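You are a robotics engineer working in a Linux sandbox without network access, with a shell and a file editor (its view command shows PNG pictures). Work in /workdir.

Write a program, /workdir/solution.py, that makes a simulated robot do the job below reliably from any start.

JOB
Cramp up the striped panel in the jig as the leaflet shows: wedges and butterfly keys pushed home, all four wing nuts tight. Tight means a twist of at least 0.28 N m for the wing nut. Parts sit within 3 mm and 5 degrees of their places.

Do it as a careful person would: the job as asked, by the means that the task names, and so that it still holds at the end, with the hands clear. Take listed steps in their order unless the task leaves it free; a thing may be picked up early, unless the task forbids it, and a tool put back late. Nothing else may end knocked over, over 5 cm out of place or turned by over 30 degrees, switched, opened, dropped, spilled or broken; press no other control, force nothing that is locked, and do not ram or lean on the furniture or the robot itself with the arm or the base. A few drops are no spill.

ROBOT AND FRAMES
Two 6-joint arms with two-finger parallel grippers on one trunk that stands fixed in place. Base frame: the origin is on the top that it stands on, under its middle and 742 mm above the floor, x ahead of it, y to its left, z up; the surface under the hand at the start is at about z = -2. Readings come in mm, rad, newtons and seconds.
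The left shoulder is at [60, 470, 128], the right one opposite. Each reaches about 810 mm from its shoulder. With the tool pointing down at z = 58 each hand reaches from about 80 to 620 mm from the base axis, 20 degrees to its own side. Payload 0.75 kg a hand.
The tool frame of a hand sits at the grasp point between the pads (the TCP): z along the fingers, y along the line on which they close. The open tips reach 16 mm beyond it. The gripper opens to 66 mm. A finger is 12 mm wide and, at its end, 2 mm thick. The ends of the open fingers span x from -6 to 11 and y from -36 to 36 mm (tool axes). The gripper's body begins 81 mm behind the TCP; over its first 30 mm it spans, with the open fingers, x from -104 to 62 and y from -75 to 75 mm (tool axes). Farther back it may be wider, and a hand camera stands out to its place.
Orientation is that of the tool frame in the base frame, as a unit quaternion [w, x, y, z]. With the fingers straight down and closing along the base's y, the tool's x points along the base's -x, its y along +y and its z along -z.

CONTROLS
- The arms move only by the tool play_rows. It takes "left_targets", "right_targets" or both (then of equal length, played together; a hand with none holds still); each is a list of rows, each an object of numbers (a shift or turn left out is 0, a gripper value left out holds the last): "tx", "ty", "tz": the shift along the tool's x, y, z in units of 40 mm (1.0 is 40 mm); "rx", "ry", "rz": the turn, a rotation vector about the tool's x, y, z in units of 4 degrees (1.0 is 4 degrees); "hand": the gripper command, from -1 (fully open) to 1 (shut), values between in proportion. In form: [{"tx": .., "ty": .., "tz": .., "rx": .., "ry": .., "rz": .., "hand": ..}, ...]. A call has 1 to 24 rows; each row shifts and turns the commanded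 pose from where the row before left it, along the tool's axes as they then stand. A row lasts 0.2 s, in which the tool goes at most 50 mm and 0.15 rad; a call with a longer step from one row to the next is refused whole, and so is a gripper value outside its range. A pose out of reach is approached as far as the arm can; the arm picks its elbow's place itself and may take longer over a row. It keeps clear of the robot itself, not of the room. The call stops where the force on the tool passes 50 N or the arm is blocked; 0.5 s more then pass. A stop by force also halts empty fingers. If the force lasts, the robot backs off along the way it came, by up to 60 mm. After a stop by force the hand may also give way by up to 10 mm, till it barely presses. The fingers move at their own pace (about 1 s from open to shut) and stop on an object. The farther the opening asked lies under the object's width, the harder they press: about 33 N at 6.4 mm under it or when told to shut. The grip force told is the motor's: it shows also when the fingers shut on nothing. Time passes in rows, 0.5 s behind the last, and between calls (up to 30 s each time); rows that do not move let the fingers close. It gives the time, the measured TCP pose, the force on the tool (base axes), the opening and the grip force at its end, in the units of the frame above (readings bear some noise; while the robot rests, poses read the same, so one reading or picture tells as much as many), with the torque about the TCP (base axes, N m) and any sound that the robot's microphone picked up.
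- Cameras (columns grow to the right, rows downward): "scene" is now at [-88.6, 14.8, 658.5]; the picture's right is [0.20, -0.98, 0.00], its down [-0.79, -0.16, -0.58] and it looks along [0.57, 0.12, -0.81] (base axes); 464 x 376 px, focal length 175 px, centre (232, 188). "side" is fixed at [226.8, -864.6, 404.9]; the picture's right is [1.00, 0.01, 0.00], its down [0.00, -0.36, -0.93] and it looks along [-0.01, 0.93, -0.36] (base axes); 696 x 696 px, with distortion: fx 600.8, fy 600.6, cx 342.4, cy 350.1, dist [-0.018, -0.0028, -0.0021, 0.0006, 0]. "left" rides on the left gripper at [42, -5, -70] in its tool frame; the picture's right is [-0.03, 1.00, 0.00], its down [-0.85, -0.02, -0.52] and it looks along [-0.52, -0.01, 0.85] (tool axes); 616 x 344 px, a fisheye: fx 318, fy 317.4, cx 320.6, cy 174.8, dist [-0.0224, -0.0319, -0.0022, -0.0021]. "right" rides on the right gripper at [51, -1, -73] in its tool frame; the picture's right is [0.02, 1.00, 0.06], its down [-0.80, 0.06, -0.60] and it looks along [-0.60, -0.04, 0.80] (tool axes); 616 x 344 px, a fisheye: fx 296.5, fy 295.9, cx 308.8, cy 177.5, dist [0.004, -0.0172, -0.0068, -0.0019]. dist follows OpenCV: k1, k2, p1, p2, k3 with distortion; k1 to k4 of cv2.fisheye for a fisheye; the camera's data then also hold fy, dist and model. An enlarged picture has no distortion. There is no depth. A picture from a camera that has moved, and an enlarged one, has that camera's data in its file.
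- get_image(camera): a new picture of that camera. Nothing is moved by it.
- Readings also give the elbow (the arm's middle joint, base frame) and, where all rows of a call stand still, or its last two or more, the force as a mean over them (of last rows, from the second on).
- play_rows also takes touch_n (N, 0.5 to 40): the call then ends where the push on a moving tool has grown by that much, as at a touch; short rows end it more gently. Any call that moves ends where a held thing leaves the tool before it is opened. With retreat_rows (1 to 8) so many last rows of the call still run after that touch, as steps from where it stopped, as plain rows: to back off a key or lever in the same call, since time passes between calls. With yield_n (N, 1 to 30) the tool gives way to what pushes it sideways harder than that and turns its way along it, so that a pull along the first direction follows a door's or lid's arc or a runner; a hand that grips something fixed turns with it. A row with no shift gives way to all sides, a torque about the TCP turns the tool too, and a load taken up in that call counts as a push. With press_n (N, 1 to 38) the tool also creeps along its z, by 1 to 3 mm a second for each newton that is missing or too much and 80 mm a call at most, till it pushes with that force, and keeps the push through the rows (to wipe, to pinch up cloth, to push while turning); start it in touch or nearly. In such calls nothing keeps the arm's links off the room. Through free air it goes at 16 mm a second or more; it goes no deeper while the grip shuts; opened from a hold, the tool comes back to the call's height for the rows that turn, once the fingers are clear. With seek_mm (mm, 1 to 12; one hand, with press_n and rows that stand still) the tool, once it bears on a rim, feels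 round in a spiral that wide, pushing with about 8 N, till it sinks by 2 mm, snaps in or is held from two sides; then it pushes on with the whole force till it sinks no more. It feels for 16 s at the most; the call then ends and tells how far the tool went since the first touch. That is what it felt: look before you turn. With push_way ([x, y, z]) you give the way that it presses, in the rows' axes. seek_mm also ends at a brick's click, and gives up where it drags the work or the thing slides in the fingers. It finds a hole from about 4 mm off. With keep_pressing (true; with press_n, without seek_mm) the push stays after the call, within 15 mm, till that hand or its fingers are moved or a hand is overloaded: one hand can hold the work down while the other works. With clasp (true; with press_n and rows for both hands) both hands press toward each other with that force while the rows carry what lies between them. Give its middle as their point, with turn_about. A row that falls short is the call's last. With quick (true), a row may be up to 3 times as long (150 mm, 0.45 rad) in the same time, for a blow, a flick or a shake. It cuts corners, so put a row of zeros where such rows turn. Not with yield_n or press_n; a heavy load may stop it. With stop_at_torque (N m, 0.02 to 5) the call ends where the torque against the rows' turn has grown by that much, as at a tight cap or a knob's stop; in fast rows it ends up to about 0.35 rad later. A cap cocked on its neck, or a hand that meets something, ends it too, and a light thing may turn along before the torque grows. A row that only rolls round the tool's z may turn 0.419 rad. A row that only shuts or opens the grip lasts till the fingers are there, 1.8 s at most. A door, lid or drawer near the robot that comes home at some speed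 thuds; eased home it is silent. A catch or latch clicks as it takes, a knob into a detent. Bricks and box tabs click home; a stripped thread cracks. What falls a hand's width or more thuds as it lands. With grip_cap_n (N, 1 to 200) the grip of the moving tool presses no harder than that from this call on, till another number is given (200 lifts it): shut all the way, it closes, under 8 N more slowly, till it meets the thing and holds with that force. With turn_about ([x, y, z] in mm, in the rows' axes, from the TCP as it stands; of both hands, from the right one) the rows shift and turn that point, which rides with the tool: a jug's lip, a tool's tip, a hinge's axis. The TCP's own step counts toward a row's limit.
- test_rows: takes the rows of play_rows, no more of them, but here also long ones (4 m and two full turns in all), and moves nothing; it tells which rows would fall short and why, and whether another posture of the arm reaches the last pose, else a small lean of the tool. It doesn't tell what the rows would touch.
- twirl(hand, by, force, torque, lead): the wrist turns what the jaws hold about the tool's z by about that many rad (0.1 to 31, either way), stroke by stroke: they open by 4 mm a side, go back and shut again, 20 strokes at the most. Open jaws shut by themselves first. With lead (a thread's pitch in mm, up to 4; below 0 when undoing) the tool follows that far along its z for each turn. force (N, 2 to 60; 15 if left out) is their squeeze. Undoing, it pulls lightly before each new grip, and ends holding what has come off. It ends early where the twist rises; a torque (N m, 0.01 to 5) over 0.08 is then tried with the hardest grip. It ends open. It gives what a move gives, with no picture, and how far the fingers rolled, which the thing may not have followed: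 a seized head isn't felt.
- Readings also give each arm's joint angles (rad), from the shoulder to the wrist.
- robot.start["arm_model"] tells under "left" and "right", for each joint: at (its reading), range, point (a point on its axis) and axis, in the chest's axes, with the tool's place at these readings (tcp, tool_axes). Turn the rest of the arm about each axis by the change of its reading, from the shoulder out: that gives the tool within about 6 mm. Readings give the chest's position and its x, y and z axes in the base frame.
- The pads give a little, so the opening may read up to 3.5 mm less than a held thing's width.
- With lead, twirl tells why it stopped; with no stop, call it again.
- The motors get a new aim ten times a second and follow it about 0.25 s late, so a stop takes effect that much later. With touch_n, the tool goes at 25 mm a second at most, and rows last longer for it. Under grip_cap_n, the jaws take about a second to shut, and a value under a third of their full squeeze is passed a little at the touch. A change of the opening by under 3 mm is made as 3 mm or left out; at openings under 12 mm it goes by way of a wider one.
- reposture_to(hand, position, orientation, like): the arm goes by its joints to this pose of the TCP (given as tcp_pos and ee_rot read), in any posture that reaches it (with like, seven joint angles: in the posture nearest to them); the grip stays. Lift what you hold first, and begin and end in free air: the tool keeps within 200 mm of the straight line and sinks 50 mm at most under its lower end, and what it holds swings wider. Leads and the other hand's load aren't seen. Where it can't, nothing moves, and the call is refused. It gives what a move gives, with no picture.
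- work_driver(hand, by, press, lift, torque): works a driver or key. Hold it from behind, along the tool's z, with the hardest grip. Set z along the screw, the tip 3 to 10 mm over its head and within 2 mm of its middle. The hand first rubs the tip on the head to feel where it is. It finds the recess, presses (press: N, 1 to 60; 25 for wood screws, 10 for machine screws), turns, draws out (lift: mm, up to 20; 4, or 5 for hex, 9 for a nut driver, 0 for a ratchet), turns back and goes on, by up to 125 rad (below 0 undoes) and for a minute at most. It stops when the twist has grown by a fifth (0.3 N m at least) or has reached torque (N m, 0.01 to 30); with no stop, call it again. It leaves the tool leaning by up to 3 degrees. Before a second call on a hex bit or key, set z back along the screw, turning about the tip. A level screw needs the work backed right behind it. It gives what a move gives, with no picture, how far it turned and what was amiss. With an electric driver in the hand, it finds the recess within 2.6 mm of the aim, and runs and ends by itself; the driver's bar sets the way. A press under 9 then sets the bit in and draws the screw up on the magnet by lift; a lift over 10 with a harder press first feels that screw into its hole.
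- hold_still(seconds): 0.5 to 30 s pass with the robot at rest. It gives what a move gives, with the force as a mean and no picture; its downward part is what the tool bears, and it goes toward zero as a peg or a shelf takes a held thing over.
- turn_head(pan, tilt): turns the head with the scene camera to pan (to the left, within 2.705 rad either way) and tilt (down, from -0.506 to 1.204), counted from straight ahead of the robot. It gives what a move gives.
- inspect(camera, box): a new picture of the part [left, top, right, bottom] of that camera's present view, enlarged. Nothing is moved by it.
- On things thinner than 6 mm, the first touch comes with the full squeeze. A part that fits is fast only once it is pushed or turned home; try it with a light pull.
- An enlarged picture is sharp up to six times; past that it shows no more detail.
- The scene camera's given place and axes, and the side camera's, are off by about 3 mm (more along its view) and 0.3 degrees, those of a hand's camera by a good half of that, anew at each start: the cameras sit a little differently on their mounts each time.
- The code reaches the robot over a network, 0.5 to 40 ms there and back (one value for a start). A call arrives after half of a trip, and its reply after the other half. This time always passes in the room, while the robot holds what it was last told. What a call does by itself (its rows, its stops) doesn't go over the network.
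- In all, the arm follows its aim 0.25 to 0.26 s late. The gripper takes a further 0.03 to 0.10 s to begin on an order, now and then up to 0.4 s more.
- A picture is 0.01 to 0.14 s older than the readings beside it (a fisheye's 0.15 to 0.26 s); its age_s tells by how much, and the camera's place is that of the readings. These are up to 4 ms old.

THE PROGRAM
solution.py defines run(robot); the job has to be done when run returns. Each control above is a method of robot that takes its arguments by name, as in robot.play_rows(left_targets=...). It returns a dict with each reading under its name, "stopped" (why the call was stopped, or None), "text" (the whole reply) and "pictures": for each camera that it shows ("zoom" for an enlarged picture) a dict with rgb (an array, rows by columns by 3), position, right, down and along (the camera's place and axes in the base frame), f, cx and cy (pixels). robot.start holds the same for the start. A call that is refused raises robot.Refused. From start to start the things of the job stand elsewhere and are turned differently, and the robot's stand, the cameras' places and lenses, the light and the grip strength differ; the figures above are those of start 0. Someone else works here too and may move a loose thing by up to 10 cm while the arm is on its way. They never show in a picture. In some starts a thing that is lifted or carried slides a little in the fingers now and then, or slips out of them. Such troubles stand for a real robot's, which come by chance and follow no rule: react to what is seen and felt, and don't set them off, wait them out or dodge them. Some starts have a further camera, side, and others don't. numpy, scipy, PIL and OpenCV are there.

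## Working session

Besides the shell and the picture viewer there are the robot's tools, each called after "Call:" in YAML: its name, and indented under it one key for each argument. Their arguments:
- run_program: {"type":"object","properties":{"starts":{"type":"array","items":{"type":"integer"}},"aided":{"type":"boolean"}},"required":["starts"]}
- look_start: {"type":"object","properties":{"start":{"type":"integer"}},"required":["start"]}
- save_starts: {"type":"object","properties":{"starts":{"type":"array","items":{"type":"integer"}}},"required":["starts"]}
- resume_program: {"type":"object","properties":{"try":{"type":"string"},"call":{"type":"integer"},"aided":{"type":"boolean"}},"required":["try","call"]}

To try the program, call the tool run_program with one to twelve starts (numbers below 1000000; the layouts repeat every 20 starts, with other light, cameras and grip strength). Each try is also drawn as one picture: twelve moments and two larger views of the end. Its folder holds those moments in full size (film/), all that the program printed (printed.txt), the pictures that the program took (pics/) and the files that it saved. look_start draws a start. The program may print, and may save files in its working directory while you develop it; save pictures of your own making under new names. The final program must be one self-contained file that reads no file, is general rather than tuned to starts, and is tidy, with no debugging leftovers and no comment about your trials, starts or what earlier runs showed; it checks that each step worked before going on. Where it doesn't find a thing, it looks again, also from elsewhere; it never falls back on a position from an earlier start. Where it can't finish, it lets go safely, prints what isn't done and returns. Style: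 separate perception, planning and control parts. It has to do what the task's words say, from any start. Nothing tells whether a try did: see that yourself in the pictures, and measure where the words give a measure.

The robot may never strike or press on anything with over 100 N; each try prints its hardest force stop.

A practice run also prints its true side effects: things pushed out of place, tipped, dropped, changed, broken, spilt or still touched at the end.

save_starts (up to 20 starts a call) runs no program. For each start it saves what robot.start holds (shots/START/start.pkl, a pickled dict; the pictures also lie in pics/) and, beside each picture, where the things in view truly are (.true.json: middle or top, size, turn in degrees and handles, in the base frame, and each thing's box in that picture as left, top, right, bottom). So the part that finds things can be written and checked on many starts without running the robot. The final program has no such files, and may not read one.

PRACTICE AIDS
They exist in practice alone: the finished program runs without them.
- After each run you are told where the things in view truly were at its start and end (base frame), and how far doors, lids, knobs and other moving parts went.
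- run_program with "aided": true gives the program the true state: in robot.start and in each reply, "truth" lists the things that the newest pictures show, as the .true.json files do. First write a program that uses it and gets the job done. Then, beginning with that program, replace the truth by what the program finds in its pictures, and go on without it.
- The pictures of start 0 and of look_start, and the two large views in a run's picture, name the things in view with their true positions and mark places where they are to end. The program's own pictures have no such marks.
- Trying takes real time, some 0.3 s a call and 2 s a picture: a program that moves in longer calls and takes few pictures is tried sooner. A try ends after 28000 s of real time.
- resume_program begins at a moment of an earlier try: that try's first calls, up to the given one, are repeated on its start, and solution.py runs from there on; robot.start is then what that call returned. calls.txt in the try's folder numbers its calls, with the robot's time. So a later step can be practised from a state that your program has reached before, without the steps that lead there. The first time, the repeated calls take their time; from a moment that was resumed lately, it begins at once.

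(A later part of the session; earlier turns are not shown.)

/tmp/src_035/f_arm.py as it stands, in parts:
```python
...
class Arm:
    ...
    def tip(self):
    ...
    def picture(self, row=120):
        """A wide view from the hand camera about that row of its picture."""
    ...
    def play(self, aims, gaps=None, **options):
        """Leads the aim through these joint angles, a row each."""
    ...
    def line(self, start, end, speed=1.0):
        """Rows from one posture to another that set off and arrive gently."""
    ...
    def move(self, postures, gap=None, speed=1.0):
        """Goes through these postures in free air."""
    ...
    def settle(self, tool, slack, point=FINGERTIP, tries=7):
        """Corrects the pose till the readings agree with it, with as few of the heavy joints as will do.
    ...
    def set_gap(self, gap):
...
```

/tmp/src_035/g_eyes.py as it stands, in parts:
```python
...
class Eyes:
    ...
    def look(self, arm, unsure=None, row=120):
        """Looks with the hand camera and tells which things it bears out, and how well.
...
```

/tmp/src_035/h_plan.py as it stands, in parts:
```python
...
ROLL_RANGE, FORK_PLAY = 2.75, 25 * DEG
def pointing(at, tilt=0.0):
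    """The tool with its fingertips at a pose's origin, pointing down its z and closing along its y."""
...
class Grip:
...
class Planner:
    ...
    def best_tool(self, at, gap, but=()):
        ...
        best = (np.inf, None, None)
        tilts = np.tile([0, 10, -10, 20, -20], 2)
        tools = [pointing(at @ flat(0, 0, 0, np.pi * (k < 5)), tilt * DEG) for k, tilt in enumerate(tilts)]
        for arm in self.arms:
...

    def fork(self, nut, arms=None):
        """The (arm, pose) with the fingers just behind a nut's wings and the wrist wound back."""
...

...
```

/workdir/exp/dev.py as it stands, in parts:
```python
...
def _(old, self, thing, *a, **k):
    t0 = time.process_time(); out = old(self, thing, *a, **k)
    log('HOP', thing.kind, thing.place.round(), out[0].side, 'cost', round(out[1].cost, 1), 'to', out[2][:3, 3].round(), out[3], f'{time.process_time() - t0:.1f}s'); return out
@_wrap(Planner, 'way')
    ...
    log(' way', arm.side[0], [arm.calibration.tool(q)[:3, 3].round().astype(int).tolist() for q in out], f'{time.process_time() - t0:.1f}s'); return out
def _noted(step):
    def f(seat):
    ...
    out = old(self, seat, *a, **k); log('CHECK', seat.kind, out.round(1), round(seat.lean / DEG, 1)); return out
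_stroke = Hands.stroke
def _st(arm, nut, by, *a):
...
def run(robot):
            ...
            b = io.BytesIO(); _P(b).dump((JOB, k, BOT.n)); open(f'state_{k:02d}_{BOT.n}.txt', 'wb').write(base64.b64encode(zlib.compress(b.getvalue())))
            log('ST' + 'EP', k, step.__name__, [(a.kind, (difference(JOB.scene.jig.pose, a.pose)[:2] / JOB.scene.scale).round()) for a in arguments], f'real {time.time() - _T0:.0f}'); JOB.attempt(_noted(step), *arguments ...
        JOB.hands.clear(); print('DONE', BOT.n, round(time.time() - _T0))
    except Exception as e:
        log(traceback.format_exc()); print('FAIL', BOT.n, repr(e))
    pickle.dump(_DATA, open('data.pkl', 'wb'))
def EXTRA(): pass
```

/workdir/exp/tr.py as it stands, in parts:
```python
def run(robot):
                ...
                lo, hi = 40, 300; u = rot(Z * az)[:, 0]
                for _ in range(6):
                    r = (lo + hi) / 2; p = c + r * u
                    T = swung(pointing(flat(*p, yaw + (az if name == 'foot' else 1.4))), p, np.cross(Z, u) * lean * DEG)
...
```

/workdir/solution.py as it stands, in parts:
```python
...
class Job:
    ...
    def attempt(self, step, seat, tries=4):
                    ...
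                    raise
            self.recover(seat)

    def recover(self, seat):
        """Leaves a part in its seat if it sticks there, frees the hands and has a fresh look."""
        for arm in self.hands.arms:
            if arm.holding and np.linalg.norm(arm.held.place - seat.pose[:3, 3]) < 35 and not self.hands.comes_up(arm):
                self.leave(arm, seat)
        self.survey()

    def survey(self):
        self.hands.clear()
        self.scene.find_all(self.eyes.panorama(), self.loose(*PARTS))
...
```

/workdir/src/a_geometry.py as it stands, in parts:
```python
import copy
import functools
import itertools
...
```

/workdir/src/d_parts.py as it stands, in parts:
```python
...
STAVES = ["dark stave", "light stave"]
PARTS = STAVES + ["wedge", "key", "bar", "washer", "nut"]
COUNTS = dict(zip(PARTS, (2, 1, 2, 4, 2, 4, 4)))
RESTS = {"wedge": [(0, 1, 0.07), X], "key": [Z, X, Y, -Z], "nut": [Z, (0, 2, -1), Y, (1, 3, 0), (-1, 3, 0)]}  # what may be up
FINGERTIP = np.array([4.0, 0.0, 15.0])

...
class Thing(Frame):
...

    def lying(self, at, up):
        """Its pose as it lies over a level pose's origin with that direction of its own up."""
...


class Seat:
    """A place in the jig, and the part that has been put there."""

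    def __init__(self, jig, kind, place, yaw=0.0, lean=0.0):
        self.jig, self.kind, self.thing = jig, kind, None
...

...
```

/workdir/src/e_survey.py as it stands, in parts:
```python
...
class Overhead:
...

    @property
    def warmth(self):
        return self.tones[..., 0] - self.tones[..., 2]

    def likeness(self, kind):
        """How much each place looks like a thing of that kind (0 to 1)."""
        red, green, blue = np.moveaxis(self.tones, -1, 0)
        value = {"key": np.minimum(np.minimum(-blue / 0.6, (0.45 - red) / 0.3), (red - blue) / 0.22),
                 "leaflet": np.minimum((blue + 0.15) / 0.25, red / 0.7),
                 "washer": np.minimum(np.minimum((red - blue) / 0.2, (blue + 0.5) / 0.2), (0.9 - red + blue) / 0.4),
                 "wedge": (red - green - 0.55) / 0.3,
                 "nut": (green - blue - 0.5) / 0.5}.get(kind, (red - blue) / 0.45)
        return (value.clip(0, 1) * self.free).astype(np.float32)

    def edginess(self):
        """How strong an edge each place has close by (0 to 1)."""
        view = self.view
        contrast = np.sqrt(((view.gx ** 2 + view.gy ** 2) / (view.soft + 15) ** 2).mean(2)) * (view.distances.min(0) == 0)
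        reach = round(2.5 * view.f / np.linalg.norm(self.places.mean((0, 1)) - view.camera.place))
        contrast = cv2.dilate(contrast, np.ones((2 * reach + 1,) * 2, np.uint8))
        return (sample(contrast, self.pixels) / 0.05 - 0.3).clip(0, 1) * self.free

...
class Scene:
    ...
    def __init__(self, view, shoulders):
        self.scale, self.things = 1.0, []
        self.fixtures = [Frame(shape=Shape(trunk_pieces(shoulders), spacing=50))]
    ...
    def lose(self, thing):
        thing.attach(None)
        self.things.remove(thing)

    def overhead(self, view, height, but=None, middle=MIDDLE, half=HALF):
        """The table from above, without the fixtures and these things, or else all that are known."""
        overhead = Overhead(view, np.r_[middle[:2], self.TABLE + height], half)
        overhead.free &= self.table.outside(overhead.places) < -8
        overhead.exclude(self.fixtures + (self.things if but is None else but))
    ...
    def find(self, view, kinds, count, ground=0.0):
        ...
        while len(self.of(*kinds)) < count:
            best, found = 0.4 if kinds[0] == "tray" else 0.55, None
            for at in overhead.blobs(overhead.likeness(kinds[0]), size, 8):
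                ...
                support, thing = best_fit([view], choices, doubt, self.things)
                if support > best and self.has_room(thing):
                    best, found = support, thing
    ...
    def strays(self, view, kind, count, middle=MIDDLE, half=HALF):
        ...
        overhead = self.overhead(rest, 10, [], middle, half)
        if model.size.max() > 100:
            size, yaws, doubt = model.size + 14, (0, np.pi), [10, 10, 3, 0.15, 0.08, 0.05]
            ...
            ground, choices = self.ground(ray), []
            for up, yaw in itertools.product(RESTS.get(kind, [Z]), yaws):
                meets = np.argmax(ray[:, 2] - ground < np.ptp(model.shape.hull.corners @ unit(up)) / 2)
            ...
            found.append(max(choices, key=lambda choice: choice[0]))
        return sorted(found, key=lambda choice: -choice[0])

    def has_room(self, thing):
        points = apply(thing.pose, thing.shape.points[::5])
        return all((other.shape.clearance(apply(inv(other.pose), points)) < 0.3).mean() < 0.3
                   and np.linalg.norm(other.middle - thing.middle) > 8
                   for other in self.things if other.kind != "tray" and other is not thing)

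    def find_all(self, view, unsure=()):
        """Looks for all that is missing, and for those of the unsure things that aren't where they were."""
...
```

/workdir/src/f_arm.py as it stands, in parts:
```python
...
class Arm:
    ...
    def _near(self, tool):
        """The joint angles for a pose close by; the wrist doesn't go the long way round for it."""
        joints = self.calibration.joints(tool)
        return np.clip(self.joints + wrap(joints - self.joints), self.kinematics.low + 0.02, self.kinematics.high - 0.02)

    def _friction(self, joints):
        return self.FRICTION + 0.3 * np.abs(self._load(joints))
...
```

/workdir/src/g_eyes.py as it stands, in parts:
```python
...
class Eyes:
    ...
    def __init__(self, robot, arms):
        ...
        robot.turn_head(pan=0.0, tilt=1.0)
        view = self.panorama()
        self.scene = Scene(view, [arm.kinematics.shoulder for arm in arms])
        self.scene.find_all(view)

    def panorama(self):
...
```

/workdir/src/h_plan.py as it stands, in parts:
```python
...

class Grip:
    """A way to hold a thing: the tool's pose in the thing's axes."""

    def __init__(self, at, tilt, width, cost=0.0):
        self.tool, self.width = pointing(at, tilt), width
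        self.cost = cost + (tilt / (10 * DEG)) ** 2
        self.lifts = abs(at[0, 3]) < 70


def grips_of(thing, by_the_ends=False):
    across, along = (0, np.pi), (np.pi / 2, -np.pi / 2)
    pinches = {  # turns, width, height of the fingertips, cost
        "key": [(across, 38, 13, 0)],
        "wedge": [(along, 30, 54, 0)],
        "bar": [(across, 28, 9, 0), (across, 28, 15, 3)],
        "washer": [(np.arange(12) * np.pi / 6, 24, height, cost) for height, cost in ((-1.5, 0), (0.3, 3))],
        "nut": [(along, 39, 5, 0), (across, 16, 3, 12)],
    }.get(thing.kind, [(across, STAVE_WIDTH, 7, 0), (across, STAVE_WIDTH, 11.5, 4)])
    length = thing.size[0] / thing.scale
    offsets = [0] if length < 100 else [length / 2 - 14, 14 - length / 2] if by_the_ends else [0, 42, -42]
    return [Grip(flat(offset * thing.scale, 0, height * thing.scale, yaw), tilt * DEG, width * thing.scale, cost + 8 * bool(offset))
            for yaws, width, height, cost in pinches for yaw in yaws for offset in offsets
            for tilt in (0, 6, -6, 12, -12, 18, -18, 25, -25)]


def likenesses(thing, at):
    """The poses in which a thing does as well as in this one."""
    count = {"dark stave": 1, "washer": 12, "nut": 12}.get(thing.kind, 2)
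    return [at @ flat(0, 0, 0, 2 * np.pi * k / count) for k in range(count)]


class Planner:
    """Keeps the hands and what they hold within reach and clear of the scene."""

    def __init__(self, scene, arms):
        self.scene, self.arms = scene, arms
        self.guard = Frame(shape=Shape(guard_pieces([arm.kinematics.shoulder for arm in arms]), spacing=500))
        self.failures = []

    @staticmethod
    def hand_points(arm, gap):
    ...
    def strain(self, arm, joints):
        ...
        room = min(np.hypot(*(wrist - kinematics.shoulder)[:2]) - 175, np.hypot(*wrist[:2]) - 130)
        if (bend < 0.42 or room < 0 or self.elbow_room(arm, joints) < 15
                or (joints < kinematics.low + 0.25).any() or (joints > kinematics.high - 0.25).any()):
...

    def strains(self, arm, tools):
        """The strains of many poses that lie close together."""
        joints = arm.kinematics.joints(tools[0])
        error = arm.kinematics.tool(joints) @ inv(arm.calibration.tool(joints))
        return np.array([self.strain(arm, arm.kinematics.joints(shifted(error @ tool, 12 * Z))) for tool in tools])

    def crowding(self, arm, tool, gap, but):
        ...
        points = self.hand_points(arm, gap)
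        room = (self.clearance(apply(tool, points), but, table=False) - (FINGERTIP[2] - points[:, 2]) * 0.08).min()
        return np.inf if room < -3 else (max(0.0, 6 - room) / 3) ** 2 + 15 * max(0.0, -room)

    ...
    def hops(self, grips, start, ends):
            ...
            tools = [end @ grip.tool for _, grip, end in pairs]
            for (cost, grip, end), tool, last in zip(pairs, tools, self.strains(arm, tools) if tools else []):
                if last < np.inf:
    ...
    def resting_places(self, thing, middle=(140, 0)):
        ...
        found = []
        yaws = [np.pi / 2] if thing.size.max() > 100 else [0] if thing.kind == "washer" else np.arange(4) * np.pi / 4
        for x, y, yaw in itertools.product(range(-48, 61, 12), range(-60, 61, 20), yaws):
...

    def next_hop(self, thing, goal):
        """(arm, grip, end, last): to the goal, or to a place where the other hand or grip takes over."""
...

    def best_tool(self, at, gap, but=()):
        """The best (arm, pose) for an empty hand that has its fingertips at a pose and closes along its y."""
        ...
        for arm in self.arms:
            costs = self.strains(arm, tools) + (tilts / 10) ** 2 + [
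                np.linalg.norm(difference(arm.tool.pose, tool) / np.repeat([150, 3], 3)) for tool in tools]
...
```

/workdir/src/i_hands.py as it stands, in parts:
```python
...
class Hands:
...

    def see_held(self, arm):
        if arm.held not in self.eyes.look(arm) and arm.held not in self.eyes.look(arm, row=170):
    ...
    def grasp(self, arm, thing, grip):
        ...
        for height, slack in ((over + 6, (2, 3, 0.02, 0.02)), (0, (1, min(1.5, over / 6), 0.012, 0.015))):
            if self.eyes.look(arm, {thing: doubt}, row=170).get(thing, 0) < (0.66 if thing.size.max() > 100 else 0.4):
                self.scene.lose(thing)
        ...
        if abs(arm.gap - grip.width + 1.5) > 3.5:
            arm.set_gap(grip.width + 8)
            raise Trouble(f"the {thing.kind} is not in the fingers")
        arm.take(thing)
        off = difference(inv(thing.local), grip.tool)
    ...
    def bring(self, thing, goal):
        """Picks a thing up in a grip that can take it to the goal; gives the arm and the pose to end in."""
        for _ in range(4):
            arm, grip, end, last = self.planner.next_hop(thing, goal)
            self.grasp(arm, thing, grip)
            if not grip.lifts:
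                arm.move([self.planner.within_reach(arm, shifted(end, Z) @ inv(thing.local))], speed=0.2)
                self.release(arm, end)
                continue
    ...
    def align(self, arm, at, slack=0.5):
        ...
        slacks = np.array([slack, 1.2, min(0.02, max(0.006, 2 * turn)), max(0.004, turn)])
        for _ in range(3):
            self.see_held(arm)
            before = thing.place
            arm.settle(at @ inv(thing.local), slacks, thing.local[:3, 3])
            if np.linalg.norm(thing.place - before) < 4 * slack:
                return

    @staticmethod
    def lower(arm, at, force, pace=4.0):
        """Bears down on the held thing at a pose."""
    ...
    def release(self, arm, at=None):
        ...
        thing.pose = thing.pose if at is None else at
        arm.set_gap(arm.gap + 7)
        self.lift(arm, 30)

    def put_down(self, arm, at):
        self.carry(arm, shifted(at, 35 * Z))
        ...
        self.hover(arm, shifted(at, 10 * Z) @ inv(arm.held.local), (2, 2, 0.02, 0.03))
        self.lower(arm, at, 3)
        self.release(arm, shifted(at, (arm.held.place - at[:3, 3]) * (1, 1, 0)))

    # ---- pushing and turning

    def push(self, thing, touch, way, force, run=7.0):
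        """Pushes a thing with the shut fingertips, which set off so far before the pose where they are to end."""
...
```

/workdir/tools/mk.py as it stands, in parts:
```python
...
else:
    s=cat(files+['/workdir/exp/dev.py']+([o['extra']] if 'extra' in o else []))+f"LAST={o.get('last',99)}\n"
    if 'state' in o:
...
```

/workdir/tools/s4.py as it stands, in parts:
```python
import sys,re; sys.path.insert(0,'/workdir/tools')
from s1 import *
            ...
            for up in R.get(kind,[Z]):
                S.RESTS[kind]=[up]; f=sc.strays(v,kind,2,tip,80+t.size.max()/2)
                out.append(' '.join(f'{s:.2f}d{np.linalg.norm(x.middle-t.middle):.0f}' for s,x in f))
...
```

```bash
cd /workdir && cat > /tmp/e.py <<'E'
import sys; sys.path.insert(0,'/workdir/tools')
from ed import *
# ---- parts
between('src/d_parts.py','PARTS = STAVES','FINGERTIP =','''PARTS = {"dark stave": 2, "light stave": 1, "wedge": 2, "key": 4, "bar": 2, "washer": 4, "nut": 4}
# The directions of its own that a part may have up when it lies, and the lean from which it falls back on its foot.
RESTS = {"dark stave": [Z, Y, -Y], "light stave": [Z, Y], "wedge": [(0, 1, 0.07), X], "key": [Z, X, Y, -Z],
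         "bar": [Z, Y], "washer": [Z], "nut": [Z, (0, 2, -1), Y, (1, 3, 0), (-1, 3, 0)]}
SAFE_LEAN = {"dark stave": 55 * DEG, "light stave": 55 * DEG, "key": 30 * DEG, "bar": 44 * DEG, "nut": 33 * DEG}
''')
between('src/d_parts.py','    def lying(self','class Seat','''    @property
    def long(self):
        return self.size.max() > 100

    @property
    def up(self):
        """The direction of its own that points up."""
        return self.pose[2, :3]

    @property
    def fallen(self):
        return angle(self.up, Z) > 45 * DEG

    def lying(self, at, up):
        """Its pose as it lies over a level pose's origin with that direction of its own up."""
        turn = pose(turn=tipping(up, Z))
        corners = apply(turn, self.shape.hull.corners)
        return at @ shifted(turn, -np.r_[(corners.min(0) + corners.max(0))[:2] / 2, corners[:, 2].min()])


''')
sub('src/d_parts.py',('''    def __init__(self, jig, kind, place, yaw=0.0, lean=0.0):''','''    SLACK = {"wedge": (3, 3, 24), "key": (3, 3, 11), "bar": (3, 3, 4), "washer": (3, 3, 4), "nut": (2, 2, 11)}

    def __init__(self, jig, kind, place, yaw=0.0, lean=0.0):'''),
('''    @property
    def lean(self):
        return angle(self.thing.pose[:3, 2], self.pose[:3, 2])
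''','''    def holds(self, thing):
        """Whether a thing is in this place, though maybe not yet home."""
        off = (thing.place - self.pose[:3, 3]) @ self.jig.pose[:3, :3]
        return (np.abs(off) < self.SLACK.get(self.kind, (20, 4, 6))).all() and angle(thing.pose[:3, 2], self.pose[:3, 2]) < 6 * DEG
'''))
# ---- survey
sub('src/e_survey.py',('self.scale, self.things = 1.0, []','self.scale, self.things, self.lost = 1.0, [], []'),
('''        self.things.remove(thing)
''','''        self.things.remove(thing)
        self.lost.append(thing)

    def missing(self):
        return [kind for kind, count in PARTS.items() for _ in range(count - len(self.of(kind)))]
'''),
('best, found = 0.4 if kinds[0] == "tray" else 0.55, None','best, found = {"tray": 0.4, "nut": 0.5}.get(kinds[0], 0.55), None'),
('''                if support > best and self.has_room(thing):''','''                disproved = any(np.linalg.norm(thing.middle - lost.middle) < 15 for lost in self.lost)
                if support > best and self.has_room(thing) and not disproved:'''),
('if model.size.max() > 100:','if model.long:'),('RESTS.get(kind, [Z])','RESTS[kind]'),
('''        return sorted(found, key=lambda choice: -choice[0])
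''','''        return [thing for _, thing in sorted(found, key=lambda choice: -choice[0])]

    def let_rest(self, thing):
        """Sets a thing square on what is under it, if it nearly lies so."""
        up = min(RESTS[thing.kind], key=lambda up: angle(up, thing.up))
        level = swung(thing.pose, thing.middle, tipping(thing.pose[:3, :3] @ up, Z))
        corners = apply(level, thing.shape.hull.corners)
        drop = corners[:, 2].min() - np.median(self.ground(corners))
        if abs(drop) < 4 and np.abs(corners - thing.corners).max() < 2.5:
            thing.pose = shifted(level, -drop * Z)
'''))
between('src/e_survey.py','    def has_room','    def find_all','''    def has_room(self, thing):
        points = 0.85 * apply(thing.pose, thing.shape.points[::5]) + 0.15 * thing.middle
        return all(other.shape.holds(apply(inv(other.pose), points)).mean() < 0.3
                   and np.linalg.norm(other.middle - thing.middle) > 8 for other in self.things)

''')
# ---- arm
sub('src/f_arm.py',('''        joints = self.calibration.joints(tool)
        return np.clip(''','''        joints = self.calibration.joints(tool)
        if joints[2] - self.kinematics.crank < 0.25:
            raise Trouble(f"the {self.side} arm would be at full stretch")
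        return np.clip('''))
# ---- eyes
sub('src/g_eyes.py',('''        view = self.panorama()
        self.scene = Scene(view, [arm.kinematics.shoulder for arm in arms])
        self.scene.find_all(view)
''','''        self.scene = Scene(self.panorama(), [arm.kinematics.shoulder for arm in arms])
'''),
('''    @staticmethod
    def _see_held''','''    def seek(self, arm, kind, guesses):
        """Looks with the hand camera for a part, near these poses or lying anyhow; tells whether it is found."""
        self.look(arm)
        view, scene = arm.picture(), self.scene
        things = [Thing(kind, scene.scale, guess) for guess in guesses]
        if not Thing(kind, scene.scale).long:
            things += scene.strays(view, kind, 3, arm.tip, 110)
        best, found = 0.0, None
        for thing in things:
            for width in (1, 0.5):
                turns = np.minimum(0.3, 16 / (thing.size.sum() - thing.size))
                doubt = spread(thing.pose, thing.pose @ pose(thing.shape.hull.middle), width * np.r_[5, 5, 5, turns])
                support, _ = best_fit([view], [thing], doubt, scene.things, 6)
            if support > max(best, 0.7 if thing.long else 0.52) and scene.has_room(thing):
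                best, found = support, thing
        if found:
            scene.let_rest(found)
            scene.things.append(found)
        return bool(found)

    @staticmethod
    def _see_held'''))
# ---- plan
between('src/h_plan.py','class Grip:','def likenesses','''class Grip:
    """A way to hold a thing: the tool's pose in the thing's axes."""

    def __init__(self, at, tilt, width, cost=0.0):
        self.tool, self.width, self.cost = pointing(at, tilt), width, cost
        self.lifts = abs(at[0, 3]) < 70


def grips_of(thing, by_the_ends=False):
    if thing.fallen:
        return grips_of_fallen(thing)
    across, along = (0, np.pi), (np.pi / 2, -np.pi / 2)
    pinches = {  # turns, width, height of the fingertips, cost
        "key": [(across, 38, 13, 0), (along, 16, 13, 6)],
        "wedge": [(along, 30, 54, 0)],
        "bar": [(across, 28, 9, 0), (across, 28, 15, 3)],
        "washer": [(np.arange(12) * np.pi / 6, 24, height, cost) for height, cost in ((-1.5, 0), (0.3, 3))],
        "nut": [(along, 39, 5, 0), (across, 16, 3, 12)],
    }.get(thing.kind, [(across, STAVE_WIDTH, 7, 0), (across, STAVE_WIDTH, 11.5, 4)])
    end = thing.size[0] / thing.scale / 2 - 14
    offsets = [0] if not thing.long else [end, -end] if by_the_ends else [0, 42, -42]
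    return [Grip(flat(offset * thing.scale, 0, height * thing.scale, yaw), tilt * DEG, width * thing.scale, cost + 8 * bool(offset))
            for yaws, width, height, cost in pinches for yaw in yaws for offset in offsets
            for tilt in (0, 6, -6, 12, -12, 18, -18, 25, -25, 32, -32)]


def grips_of_fallen(thing):
    """Grips across whatever is level of a thing that lies on its side or head, with the hand leaning either way."""
    grips, corners = [], thing.corners
    near_top = apply(thing.pose, Z * max(0.64 * thing.size[2], thing.size[2] - 13))
    for axis in np.vstack([thing.pose[:3, :3].T, -thing.pose[:3, :3].T]):
        closing = unit(axis * (1, 1, 0))
        sides = (corners - near_top) @ closing
        if abs(axis[2]) < 0.4 and np.ptp(sides) < 56:
            x, y, _ = near_top + closing * (sides.min() + sides.max()) / 2
            at = flat(x, y, max(corners[:, 2].min() + 0.5, corners[:, 2].max() - 13), np.arctan2(-closing[0], closing[1]))
            grips += [Grip(inv(thing.pose) @ at, tilt * DEG, np.ptp(sides)) for tilt in range(-48, 49, 4)]
    return grips


''')
sub('src/h_plan.py',
('''        if (bend < 0.42 or room < 0 or self.elbow_room(arm, joints) < 15''','''        if (bend < 0.42 or room < 0 or joints[4] < 0.35 or self.elbow_room(arm, joints) < 15'''),
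('''        """The strains of many poses that lie close together."""
        joints = arm.kinematics.joints(tools[0])
        error = arm.kinematics.tool(joints) @ inv(arm.calibration.tool(joints))
        return np.array([self.strain(arm, arm.kinematics.joints(shifted(error @ tool, 12 * Z))) for tool in tools])
''','''        """What many poses that lie close together cost in strain and in the hand's lean."""
        joints = arm.kinematics.joints(tools[0])
        error = arm.kinematics.tool(joints) @ inv(arm.calibration.tool(joints))
        leans = np.arccos(-np.array(tools)[:, 2, 2].clip(-1, 1)) / DEG
        return np.array([weight * self.strain(arm, arm.kinematics.joints(shifted(error @ tool, 12 * Z))) + lean ** 2 / 200
                         if lean < 55 else np.inf for tool, lean in zip(tools, leans)])
'''),
('def strains(self, arm, tools):','def strains(self, arm, tools, weight=1.0):'),
('self.strains(arm, tools) if tools else []','self.strains(arm, tools, 2.5) if tools else []'),
('self.strains(arm, tools) + (tilts / 10) ** 2 + [','self.strains(arm, tools) + tilts ** 2 / 200 + ['),
('''        room = (self.clearance(apply(tool, points), but, table=False) - (FINGERTIP[2] - points[:, 2]) * 0.08).min()
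''','''        behind, points = FINGERTIP[2] - points[:, 2], apply(tool, points)
        over_table = np.where(behind > 30, points[:, 2] - self.scene.TABLE, 30)
        room = (np.minimum(self.clearance(points, but, table=False), over_table) - 0.08 * behind).min()
'''),
('''        yaws = [np.pi / 2] if thing.size.max() > 100 else''','''        yaws = [np.pi / 2] if thing.long else'''))
between('src/h_plan.py','    def next_hop','    def best_tool','''    def ways_to_lie(self, thing, up, middle=(140, 0)):
        """Poses with that direction of a thing up, turned all ways, at the best resting place."""
        return [thing.lying(place @ flat(0, 0, 0, yaw), up) for place in self.resting_places(thing, middle)[:1]
                for yaw in np.arange(0, 2 * np.pi, np.pi if thing.long else np.pi / 6)]

    def stops(self, thing, dragging):
        """Where a thing may be left on its way: (poses that are alike, grips)."""
        if thing.fallen:
            return [([place], None) for place in self.ways_to_lie(thing, thing.up)]
        stops = [(likenesses(thing, place), None) for place in self.resting_places(thing)]
        if dragging:
            stops += [([place], grips_of(thing, by_the_ends=True)) for place in self.places_nearby(thing)]
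        return stops

    def next_hop(self, thing, goal):
        """(arm, grip, end, last): to the goal, or to a place where it gets on its foot or another hand or grip takes over."""
        goals, last = likenesses(thing, goal), True
        if thing.fallen and thing.kind in SAFE_LEAN:
            up = X if thing.up[2] < -0.8 else rot(unit(np.cross(Z, thing.up)) * SAFE_LEAN[thing.kind]) @ Z
            goals, last = self.ways_to_lie(thing, up) + self.ways_to_lie(thing, up, thing.middle), False
        cost, *hop = self.best_hop(thing, thing.pose, goals)
        for places, grips in self.stops(thing, dragging=cost > 15 and thing.long) if cost > 6 else []:
            to_there, *first = self.best_hop(thing, thing.pose, places, grips)
            if to_there + 5 < cost:
                onward = self.best_hop(thing, places[0], goals)[0]
                if grips:
                    onward = min(onward, 20 + self.best_hop(thing, places[0], places)[0])
                if 5 + to_there + onward < cost:
                    cost, hop, last = 5 + to_there + onward, first, False
        if cost == np.inf:
            raise Trouble(f"no hand can get at the {thing.kind}")
        return (*hop, last)

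    def handiest(self, things, goal):
        """One that has fallen on the jig, else the easiest to pick up; of dark staves, one that lies the right way round."""
        jig = self.scene.jig
        return min(things, key=lambda thing: self.best_hop(thing, thing.pose, [thing.pose])[0]
                   - 100 * (jig.shape.hull.outside(apply(inv(jig.pose), thing.middle)) < 0)
                   + (thing.kind == "dark stave") * angle(thing.pose[:3, 0], goal[:3, 0]))

    def place_to_leave(self, arm):
        """A pose on the table for the held thing."""
        thing, side = arm.held, arm.kinematics.shoulder[1]
        up = min(RESTS[thing.kind] + [Z, -X, -Y], key=lambda up: thing.local[2, :3] @ unit(up))
        ends = [end for middle in ((140, 0), (270, 0.65 * side), (380, 0.65 * side), (270, side), (380, side))
                for end in self.ways_to_lie(thing, up, middle)]
        costs = [self.strains(arm, [end @ inv(thing.local)])[0] + self.crowding(arm, end @ inv(thing.local), arm.gap + 7, [thing])
                 + np.linalg.norm(end[:3, 3] - thing.place) / 100 for end in ends]
        if min(costs, default=np.inf) == np.inf:
            raise Trouble(f"there is no place to put the {thing.kind}")
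        return ends[np.argmin(costs)]

''')
# ---- hands
sub('src/i_hands.py',('''    def see_held(self, arm):''','''    def search(self, kind, panorama):
        """Looks for a missing part from close by: where it was last, where the panorama hints at it, and all round."""
        scene = self.scene
        lost = [thing for thing in scene.lost if thing.kind == kind]
        spots = [(thing.middle, [shifted(thing.pose, -fall * Z) for fall in range(0, 45, 7)]) for thing in lost]
        spots[:0] = [(thing.middle, [thing.pose]) for thing in scene.strays(panorama, kind, 6)[:1]]
        spots += [(thing.middle, [thing.pose]) for thing in scene.strays(panorama, kind, 6)[1:4]]
        last = (lost + [scene.jig])[0].middle
        around = [np.array([x, y, 0.0]) for x in (180, 330, 480) for y in range(-560, 561, 140)]
        spots += [(spot, []) for spot in sorted(around, key=lambda spot: np.linalg.norm(spot - last))[:10]]
        for spot, guesses in spots:
            over = flat(*spot[:2], scene.ground(spot[None])[0] + 55, yaw_of(guesses[0]) if guesses else 0.0)
            for at in (over, over @ flat(0, 0, 50, np.pi / 2)):
                try:
                    arm, tool = self.planner.best_tool(at, 66)
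                except Trouble:
                    continue
                self.travel(arm, tool, 66)
                if self.eyes.seek(arm, kind, guesses):
                    return
                break

    def see_held(self, arm):'''),
('(0.66 if thing.size.max() > 100 else 0.4)','(0.66 if thing.long else 0.4)'),
('''            arm.set_gap(grip.width + 8)
''','''            arm.set_gap(grip.width + 8)
            self.scene.lose(thing)
'''),
('''        for _ in range(4):
            arm, grip, end, last''','''        for _ in range(6):
            arm, grip, end, last'''),
('''        self.lower(arm, at, 3)
        self.release(arm, shifted(at, (arm.held.place - at[:3, 3]) * (1, 1, 0)))
''','''        self.lower(arm, at, 3)
        thing = arm.held
        self.release(arm, shifted(at, (thing.place - at[:3, 3]) * (1, 1, 0)))
        if angle(thing.up, Z) < 60 * DEG:
            thing.pose = swung(thing.pose, min(thing.corners, key=lambda corner: corner[2]), tipping(thing.pose[:3, 2], Z))
'''),
('''        arm.set_gap(arm.gap + 7)
        self.lift(arm, 30)
''','''        arm.set_gap(arm.gap + 7)
        closing = arm.tool.pose[:3, 1]
        arm.move([self.planner.within_reach(arm, shifted(arm.tool.pose, 30 * (Z - closing[2] * closing)))], speed=0.3)
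'''))
sub('src/i_hands.py',('''        spots = [(thing.middle, [shifted(thing.pose, -fall * Z) for fall in range(0, 45, 7)]) for thing in lost]
        spots[:0] = [(thing.middle, [thing.pose]) for thing in scene.strays(panorama, kind, 6)[:1]]
        spots += [(thing.middle, [thing.pose]) for thing in scene.strays(panorama, kind, 6)[1:4]]
''','''        spots = [(thing.middle, [thing.pose]) for thing in scene.strays(panorama, kind, 6)[:4]]
        spots[1:1] = [(thing.middle, [shifted(thing.pose, -fall * Z) for fall in range(0, 45, 7)]) for thing in lost]
'''))
E
python /tmp/e.py
cat > src/j_job.py <<'E'
from i_hands import *
# ======================================================================================
# THE JOB: the leaflet's steps, each checked and, if need be, done again
# ======================================================================================


class Job:
    TRIES = 5

    def __init__(self, robot):
        self.hands = Hands(robot)
        self.eyes, self.scene, self.planner = self.hands.eyes, self.hands.scene, self.hands.planner
        self.seats = seats_of(self.scene.jig)
        self.survey()

    def steps(self):
        """Each step begins by putting a part in its seat, if there is none in it."""
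        staves, wedges, keys, bars, washers, nuts = self.seats
        stages = [(self.close_up, staves), (self.line_up, staves), (self.push_home, wedges + keys + keys),
                  (self.check, bars + washers + nuts), (self.run_down, nuts), (self.snug_up, nuts[::-1]),
                  (self.tighten, nuts + nuts), (self.push_home, keys + wedges)]
        return [(step, seat) for step, seats in stages for seat in seats]

    def do(self):
        steps = self.steps()
        for k, (step, seat) in enumerate(steps):
            try:
                self.attempt(step, seat)
            except Trouble as trouble:
                left = collections.Counter(seat.kind for seat in dict.fromkeys(seat for _, seat in steps[k:]))
                print(f"Stopped, because {trouble}. Not home or not checked:", ", ".join(f"{n} x {kind}" for kind, n in left.items()))
                break
        self.withdraw(seat)

    def attempt(self, step, seat):
        for tried in range(self.TRIES):
            try:
                if tried:
                    self.withdraw(seat)
                    self.survey()
                self.fill(seat)
                return step(seat)
            except Trouble:
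                if tried == self.TRIES - 1:
                    raise

    def withdraw(self, seat):
        """Frees the hands and takes them out of the way. A part that sticks in its seat is left there."""
        for tried in range(3):
            with contextlib.suppress(Trouble):
                for arm in self.hands.arms:
                    if arm.holding and np.linalg.norm(arm.held.place - seat.pose[:3, 3]) < 35 and not self.hands.comes_up(arm):
                        self.leave(arm, seat)
                    elif arm.holding and tried:
                        self.hands.set_down_here(arm)
                return self.hands.clear()
        print("The hands could not be taken out of the way.")

    # ---- finding and checking

    def survey(self):
        """Has a fresh look at the table, and a close one for whatever is missing."""
        panorama = self.eyes.panorama()
        self.scene.find_all(panorama, self.loose(*PARTS))
        for kind in self.scene.missing():
            if not self.hands.search(kind, panorama):
                break
        else:
            self.scene.lost.clear()

    def loose(self, *kinds):
        seated = [seat.thing for seats in self.seats for seat in seats]
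        return [thing for thing in self.scene.of(*kinds) if thing not in seated]

    def check(self, seat):
        """Sees that a part is in its seat; gives how far it is from home."""
        thing = seat.thing
        doubt = ((0.5, 0.5, 2, 0.01, 0.01, 0.3) if seat.kind == "nut" else
                 (1, 3, 2, 0.02, 0.01, 0.01) if seat.kind in STAVES else (1, 1, 2, 0.01, 0.01, 0.01))
        if not self.hands.sight(thing, doubt):
            self.scene.lose(thing)
        elif seat.holds(thing):
            return seat.offset
        seat.thing = None
        raise Trouble(f"the {seat.kind} is not in its place")

    # ---- putting the parts in

    def fill(self, seat):
        seat.thing = seat.thing or next(filter(seat.holds, self.loose(seat.kind)), None)
        if not seat.thing:
            {"wedge": self.drive_in, "key": self.drive_in, "bar": self.slip_on, "washer": self.slip_on,
             "nut": self.start_nut}.get(seat.kind, self.lay_stave)(seat)

    def bring(self, seat, goal):
        if not self.loose(seat.kind):
            raise Trouble(f"no loose {seat.kind} is to be seen")
        return self.hands.bring(self.planner.handiest(self.loose(seat.kind), goal), goal)

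    def leave(self, arm, seat, at=None):
        seat.thing = arm.held
        self.hands.release(arm, at)

    def lay_stave(self, seat):
        """Lays a stave a little short of its place, for the finger's sake."""
        hands, last = self.hands, seat is self.seats[0][-1]
        arm, end = self.bring(seat, shifted(seat.pose, -self.scene.jig.pose[:3, 0] * self.scene.scale * (2.3 if last else 12)))
        hands.carry(arm, shifted(end, 45 * Z))
        hands.align(arm, shifted(end, 24 * Z), 0.8)
        depth = arm.held.corners[:, 2].max() - arm.tip[2]
        hands.lower(arm, shifted(end, (depth - 1) * last * Z), 0 if last else 1)
        self.leave(arm, seat, end)

    def drive_in(self, seat):
        hands = self.hands
        arm, end = self.bring(seat, seat.pose)
        hands.insert(arm, end, PANEL_TOP * self.scene.scale + self.scene.jig.place[2] - end[2, 3])
        hands.work_down(arm, end, (1, 4, 8, 12, 16), 3)
        hands.lower(arm, end, 21, pace=8)
        hands.lower(arm, arm.held.pose, 2, pace=10)
        self.leave(arm, seat)

    def slip_on(self, seat):
        hands = self.hands
        arm, end = self.bring(seat, seat.pose)
        hands.insert(arm, end, STUD_TOP * self.scene.scale + self.scene.jig.place[2] - end[2, 3])
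        hands.work_down(arm, end, (1, 2, 4, 6, 8, 10), 3.5)
        hands.lower(arm, end, 10 if seat.kind == "bar" else 1)
        hands.lower(arm, arm.held.pose, 1)
        self.leave(arm, seat, end)

    def start_nut(self, seat):
        """Sets a nut on its stud and turns it till the thread holds it against a light pull."""
        hands = self.hands
        arm, end = self.bring(seat, shifted(seat.pose, (STUD_TOP - WASHER_TOP) * self.scene.scale * Z))
        roll = arm.calibration.joints(end @ inv(arm.held.local))[5]
        start = end @ flat(0, 0, 0, np.clip(20 * DEG, roll - 2, roll + ROLL_RANGE))
        hands.carry(arm, shifted(start, 25 * Z))
        for k in range(6):
            aim = shifted(start, 0.8 * (k > 1) * rot(2.4 * k * Z)[0])
            hands.align(arm, shifted(aim, 4 * Z))
            hands.lower(arm, shifted(aim, -Z), 4, pace=2)
            hands.lower(arm, arm.held.pose @ flat(0, 0, 0, -40 * DEG), 4, pace=8)
            taken = arm.held.pose
            if not hands.comes_up(arm):
                hands.lower(arm, taken, 1)
                return self.leave(arm, seat, flat(*end[:2, 3], taken[2, 3], yaw_of(taken)))
        raise Trouble("a nut does not take on its thread")

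    # ---- bringing them home

    def close_up(self, seat):
        """Pushes a stave up to the fence or to the stave before it."""
        scale, axes = self.scene.scale, self.scene.jig.pose[:3, :3]
        for _ in range(3):
            short = -self.check(seat)[0]
            if short < 0.8:
                return
            touch = pose(seat.pose[:3, 3], axes) @ flat(-STAVE_WIDTH / 2 * scale - 5, 0, 20 * scale - 8)
            self.hands.push(seat.thing, touch, axes[:, 0], 5, short + 7)
            seat.thing.pose = shifted(seat.thing.pose, short * axes[:, 0])
        raise Trouble("a stave does not close up")

    def line_up(self, seat):
        """Pushes a stave endwise against a side rail, so that the pockets face each other squarely."""
        scale, jig = self.scene.scale, self.scene.jig
        way = far_side(jig) * jig.pose[:3, 1]
        self.hands.push(seat.thing, shifted(seat.pose, (20 * scale - 5) * Z - (140 * scale + 5) * way), way, 4)

    def push_home(self, seat):
        thing = seat.thing
        for force in (18, 26, 34, 0):
            high = self.check(seat)[2]
            if high < (1.2 if force else 2.5):
                return
            if force:
                self.hands.push(thing, thing.pose @ pose((thing.size[2] - high) * Z), -Z, force, high + 6)
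                thing.pose = shifted(thing.pose, -high * Z)
        raise Trouble(f"the {seat.kind} does not go home")

    def run_down(self, seat):
        """Turns a nut till it just bears, and no more: alone on its bar, it would tip that up."""
        nut = seat.thing
        for _ in range(16):
            arm = self.hands.fork(nut)
            by = (seat.offset[2] - 0.1) / PITCH * 2 * np.pi
            if by < 0.5 or self.hands.stroke(arm, nut, by, SNUG, max(0.0, by - 2.5)) or by < 2:
                return self.hands.unfork(arm)
        raise Trouble("a nut does not run down")

    def snug_up(self, seat):
        self.tighten(seat, SNUG)

    def tighten(self, seat, twist=TIGHT):
        nut = seat.thing
        for _ in range(8):
            arm = self.hands.fork(nut)
            if self.hands.stroke(arm, nut, 2 * np.pi, twist):
                self.hands.unfork(arm)
                if self.check(seat)[2] < 2.5:
                    return
                break
        raise Trouble("a nut does not get tight on its washer")


def run(robot):
    try:
        job = Job(robot)
    except Trouble as trouble:
        print(f"Nothing is done, because {trouble}.")
    else:
        job.do()
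E
python - <<'E'
import sys; sys.path.insert(0,'/workdir/tools')
from ed import *
sub('src/a_geometry.py',("import copy\n","import collections\nimport contextlib\nimport copy\n"))
sub('src/j_job.py',('''                    self.withdraw(seat)
                    self.survey()
''','''                    self.recover(seat)
'''),('''    def withdraw(self, seat):''','''    def recover(self, seat):
        self.withdraw(seat)
        if seat.thing:
            with contextlib.suppress(Trouble):
                self.check(seat)
            self.withdraw(seat)
        self.survey()

    def withdraw(self, seat):'''))
sub('src/i_hands.py',('''    # ---- pushing and turning
''','''    def set_down_here(self, arm):
        """Lowers the held thing till it meets what is under it, and lets go."""
        thing = arm.held
        points = apply(thing.pose, thing.shape.points[::8])
        points = np.vstack([points, apply(arm.tool.pose, self.planner.hand_points(arm, arm.gap + 7))])
        self.lift(arm, -max(0.0, (points[:, 2] - self.scene.ground(points)).min() - 2))
        self.release(arm)
        self.scene.lose(thing)

    # ---- pushing and turning
'''),
('''        for _ in range(3):
            self.see_held(arm)
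            before = thing.place
            arm.settle(at @ inv(thing.local), slacks, thing.local[:3, 3])
''','''        for _ in range(4):
            self.see_held(arm)
            before = thing.place
            far = np.linalg.norm(before - at[:3, 3]) > 10
            arm.settle(shifted(at, 2.5 * far * Z) @ inv(thing.local), slacks * (1 + far), thing.local[:3, 3])
'''))
between('exp/dev.py','def _noted','_stroke =','''_ti = Trouble.__init__
def _tn(self, *a):
    _ti(self, *a)
    if 'get there' not in str(self): log('TROUBLE', self); print('TROUBLE', BOT.n, str(self)[:110])
Trouble.__init__ = _tn
@_wrap(Job, 'check')
def check(old, self, seat, *a, **k):
    out = old(self, seat, *a, **k); log('CHECK', seat.kind, out.round(1), round(angle(seat.thing.pose[:3, 2], seat.pose[:3, 2]) / DEG, 1)); return out
@_wrap(Eyes, 'seek')
def _(old, self, arm, kind, guesses):
    out = old(self, arm, kind, guesses); t = self.scene.things[-1]; _save(VIEW, self.scene.things, arm)
    log('SEEK', kind, arm.tip.round(), len(guesses), out and (t.middle.round(1), t.up.round(2), Fit([VIEW], [t], {}, self.scene.things).support())); return out
''')
sub('exp/dev.py',('JOB.attempt(_noted(step), *arguments)','JOB.attempt(step, *arguments)'),
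("out[0].side, 'cost', round(out[1].cost, 1),","thing.up.round(1), out[0].side, 'cost', round(out[1].cost, 1), 'w', round(out[1].width), 'leans', [round(angle((p @ out[1].tool)[:3, 2], -Z) / DEG) for p in (thing.pose, out[2])],"),
("log(traceback.format_exc()); print('FAIL', BOT.n, repr(e))","log(traceback.format_exc()); print('FAIL', BOT.n, repr(e))\n        if isinstance(e, Trouble): JOB.withdraw((arguments or JOB.seats[0])[0])"))
E
python tools/mk.py && python -m pyflakes solution.py 2>/dev/null | head; cat exp/nut.py | head -20
```

```text
def EXTRA():
    J = JOB; sc = J.scene.scale; arm = J.arms[1]
    thing = min(J.scene.of('nut'), key=lambda t: np.linalg.norm(t.place[:2] - (307, -473)))
    grips = [Grip(flat(0, 0, 5 * sc, yaw) @ pose(-4 * X), 0, 39 * sc) for yaw in (np.pi / 2, -np.pi / 2)]
    grip = min(grips, key=lambda g: abs(arm.calibration.joints(thing.pose @ g.tool)[5]))
    J.fetch(arm, thing, grip)
    end = min(likenesses(thing, J.in_jig(106, -112, STUD_TOP)), key=lambda e: abs(arm.calibration.joints(e @ grip.tool)[5] + 1.5))
    J.travel(arm, shifted(end, 25 * Z) @ inv(thing.local))
    for turn in (0, 15, 30, 60, 100, 180):
        J.align(arm, shifted(end, 3 * Z), 0.6)
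        for f, a in ((2, 0 * X), (4, X), (4, -X), (4, Y), (4, -Y), (6, 0 * X)):
            h = J.lower(arm, shifted(end, a - 1 * Z), f)
        log('RES down', turn, h - 1)
        J.eyes.look(arm)
        at = shifted(end, -1.5 * Z) @ flat(0, 0, 0, -turn * DEG)
        log('RES turned', J.lower(arm, at, 4) - 1.5)
        J.eyes.look(arm)
        h = J.lower(arm, at, -5) - 1.5
        log('RES pulled', h)
        J.eyes.look(arm)
```

```bash
cd /workdir && grep -h "HOP wedge.*False" runs/03[35]*/log.txt | wc -l; python - <<'E'
import sys; sys.path.insert(0,'/workdir/tools')
from ed import *
sub('src/j_job.py',('''        for kind in self.scene.missing():
            if not self.hands.search(kind, panorama):
                break
        else:
            self.scene.lost.clear()
''','''        for kind in filter(self.scene.lacks, PARTS):
            self.hands.search(kind, panorama)
        self.scene.lost.clear()
'''))
sub('src/e_survey.py',('''    def missing(self):
        return [kind for kind, count in PARTS.items() for _ in range(count - len(self.of(kind)))]
''','''    def lacks(self, kind):
        return len(self.of(kind)) < PARTS[kind]
'''),
('''    def let_rest(self, thing):''','''    def leads(self, view, kind):
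        """Where to look for a missing part, and in which poses: where the view hints at it, where it was last, and all round."""
        lost = [thing for thing in self.lost if thing.kind == kind]
        leads = [(thing.middle, [thing.pose]) for thing in self.strays(view, kind, 6)[:4]]
        leads[1:1] = [(thing.middle, [shifted(thing.pose, -fall * Z) for fall in range(0, 45, 7)]) for thing in lost]
        last = (lost + [self.jig])[0].middle
        around = [np.array([x, y, 0.0]) for x in (180, 330, 480) for y in range(-560, 561, 140)]
        return leads + [(spot, []) for spot in sorted(around, key=lambda spot: np.linalg.norm(spot - last))[:10]]

    def let_rest(self, thing):'''))
between('src/i_hands.py','    def search(self','    def see_held','''    def search(self, kind, panorama):
        """Looks from close by in one place after another, till no part of that kind is missing."""
        for spot, guesses in self.scene.leads(panorama, kind):
            height = self.scene.ground(spot[None])[0] + (100 if Thing(kind, self.scene.scale).long else 60)
            with contextlib.suppress(Trouble):
                arm, tool = self.planner.best_tool(flat(*spot[:2], height, yaw_of(guesses[0]) + np.pi / 2 if guesses else 0), 66)
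                self.travel(arm, tool, 66)
                if self.eyes.seek(arm, kind, guesses) and not self.scene.lacks(kind):
                    return

''')
sub('src/h_plan.py',('''        tilts = np.tile([0, 10, -10, 20, -20], 2)
        tools = [pointing(at @ flat(0, 0, 0, np.pi * (k < 5)), tilt * DEG) for k, tilt in enumerate(tilts)]''','''        tilts = np.repeat([0, 10, -10, 20, -20, 30, -30], 2)
        tools = [pointing(at @ flat(0, 0, 0, np.pi * k), tilt * DEG) for k, tilt in enumerate(tilts)]'''),
('''    def fork(self, nut''','''    def lookout(self, at):
        """An (arm, pose) with the open fingertips at a pose, or else turned or higher up, from where it can look down."""
        for height, yaw in itertools.product((0, 40), (0, np.pi / 2)):
            with contextlib.suppress(Trouble):
                return self.best_tool(at @ flat(0, 0, height, yaw), 66)
        raise Trouble("no hand can have a look")

    def fork(self, nut'''))
sub('src/i_hands.py',('self.planner.best_tool(flat(*spot[:2], height, yaw_of(guesses[0]) + np.pi / 2 if guesses else 0), 66)','self.planner.lookout(flat(*spot[:2], height, yaw_of(guesses[0]) + np.pi / 2 if guesses else 0))'))
E
cat > exp/drop.py <<'E'
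_DROPS = None
@_wrap(Hands, 'carry')
def _(old, self, arm, at):
    global _DROPS, _RNG
    if _DROPS is None:
        _RNG = np.random.default_rng(int(abs(self.scene.jig.place[1]) * 100) + SEED); _DROPS = {k for k in PARTS if _RNG.random() < CHANCE.get(k, 0)}
    if arm.held.kind in _DROPS:
        _DROPS.remove(arm.held.kind); way = self.planner.way(arm, at @ inv(arm.held.local), arm.gap)
        for o in self.arms:
            if o is not arm: self.park(o)
        qs = [q for a, b in itertools.pairwise([arm.joints] + way) for q in arm.line(a, b, 0.7)]; n = _RNG.integers(1, len(qs)); qs = qs[:n] + [qs[n]] * 3
        print('DROP', BOT.n, arm.held.kind, (arm.calibration.tool(qs[-1]) @ arm.held.local)[:3, 3].round()); log('DROP')
        with contextlib.suppress(Trouble): arm.play(qs, [0] * (n - 1) + [arm.gap + 8] * 4)
        with contextlib.suppress(Trouble): self.lift(arm, 10); arm.set_gap(0)
        raise Trouble('dropped')
    return old(self, arm, at)
@_wrap(Job, 'attempt')
def _(old, self, step, seat):
    try: old(self, step, seat)
    except Trouble:
        if seat.kind in STAVES + ['bar']: raise
        print('GIVEUP', BOT.n, seat.kind); self.withdraw(seat); PARTS[seat.kind] = len(self.scene.of(seat.kind))
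Job.TRIES = 4
SEED = 0
CHANCE = {'dark stave': .2, 'light stave': .2, 'wedge': .8, 'key': 1, 'bar': .4, 'washer': 1, 'nut': 1}
E
python tools/mk.py last=26 extra=exp/drop.py; cat > /tmp/a.py <<'E'
import sys; sys.path.insert(0,'/workdir/tools')
from s1 import *
J=load('035_start116',6); sc=J.scene
for kind,seat in (('wedge',J.seats[1][0]),('key',J.seats[2][0]),('nut',J.seats[5][0]),('bar',J.seats[3][0])):
    t=J.loose(kind)[0]; p0=t.pose
    for up in RESTS[kind]:
      for xy,yaw in (((330,250),.3),((330,250),1.8)) if kind!='bar' else ((p0[:2,3],yaw_of(p0)),):
        t.pose=t.lying(flat(*xy,-2,yaw),up); t0=time.time()
        try:
            arm,g,end,last=J.planner.next_hop(t,seat.pose)
            print(kind,up,arm.side,round(g.width),[round(angle((p@g.tool)[:3,2],-Z)/DEG) for p in (t.pose,end)],end[:3,3].round(),end[2,:3].round(1),last,round(time.time()-t0,1))
        except Trouble as e: print(kind,up,e)
    t.pose=p0
E
python /tmp/a.py
```

```text
3
wedge (0, 1, 0.07) left 28 [32, 50] [228. -39.  18.] [-0.   0.1  1. ] True 0.7
wedge (0, 1, 0.07) left 28 [48, 34] [228. -39.  18.] [-0.   0.1  1. ] True 0.7
TROUBLE 0 no hand can get at the wedge
wedge [1. 0. 0.] no hand can get at the wedge
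TROUBLE 0 no hand can get at the wedge
wedge [1. 0. 0.] no hand can get at the wedge
key [0. 0. 1.] left 35 [18, 18] [329. -51.  38.] [ 0. -0.  1.] True 0.0
key [0. 0. 1.] left 35 [18, 18] [329. -51.  38.] [ 0. -0.  1.] True 0.0
key [1. 0. 0.] left 35 [32, 28] [332. 255.   3.] [0.5 0.  0.9] False 1.9
key [1. 0. 0.] left 35 [32, 28] [331. 244.   3.] [0.5 0.  0.9] False 1.9
key [0. 1. 0.] left 22 [32, 28] [332. 255.   6.] [0.  0.5 0.9] False 1.8
key [0. 1. 0.] left 22 [32, 28] [332. 255.   6.] [0.  0.5 0.9] False 1.8
key [-0. -0. -1.] left 35 [48, 42] [321. 243.   9.] [1. 0. 0.] False 1.3
key [-0. -0. -1.] left 35 [48, 42] [321. 243.   9.] [1. 0. 0.] False 1.3
nut [0. 0. 1.] left 36 [12, 12] [392.  40.  74.] [-0. -0.  1.] True 0.0
nut [0. 0. 1.] left 36 [12, 12] [392.  40.  74.] [-0. -0.  1.] True 0.0
nut (0, 2, -1) left 36 [36, 48] [328. 247.   2.] [0.  0.5 0.8] False 1.2
nut (0, 2, -1) left 36 [44, 40] [329. 248.   2.] [0.  0.5 0.8] False 1.2
nut [0. 1. 0.] left 36 [28, 29] [329. 247.   2.] [0.  0.5 0.8] False 2.1
nut [0. 1. 0.] left 36 [28, 29] [331. 253.   2.] [0.  0.5 0.8] False 2.1
nut (1, 3, 0) left 35 [28, 29] [329. 248.   2.] [0.2 0.5 0.8] False 2.1
nut (1, 3, 0) left 35 [28, 29] [331. 254.   2.] [0.2 0.5 0.8] False 2.1
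nut (-1, 3, 0) left 35 [28, 29] [327. 255.   2.] [-0.2  0.5  0.8] False 2.1
nut (-1, 3, 0) left 35 [28, 29] [330. 245.   2.] [-0.2  0.5  0.8] False 2.1
bar [0. 0. 1.] right 26 [12, 12] [295.  29.  48.] [-0. -0.  1.] True 0.0
TROUBLE 0 no hand can get at the bar
bar [0. 1. 0.] no hand can get at the bar
```

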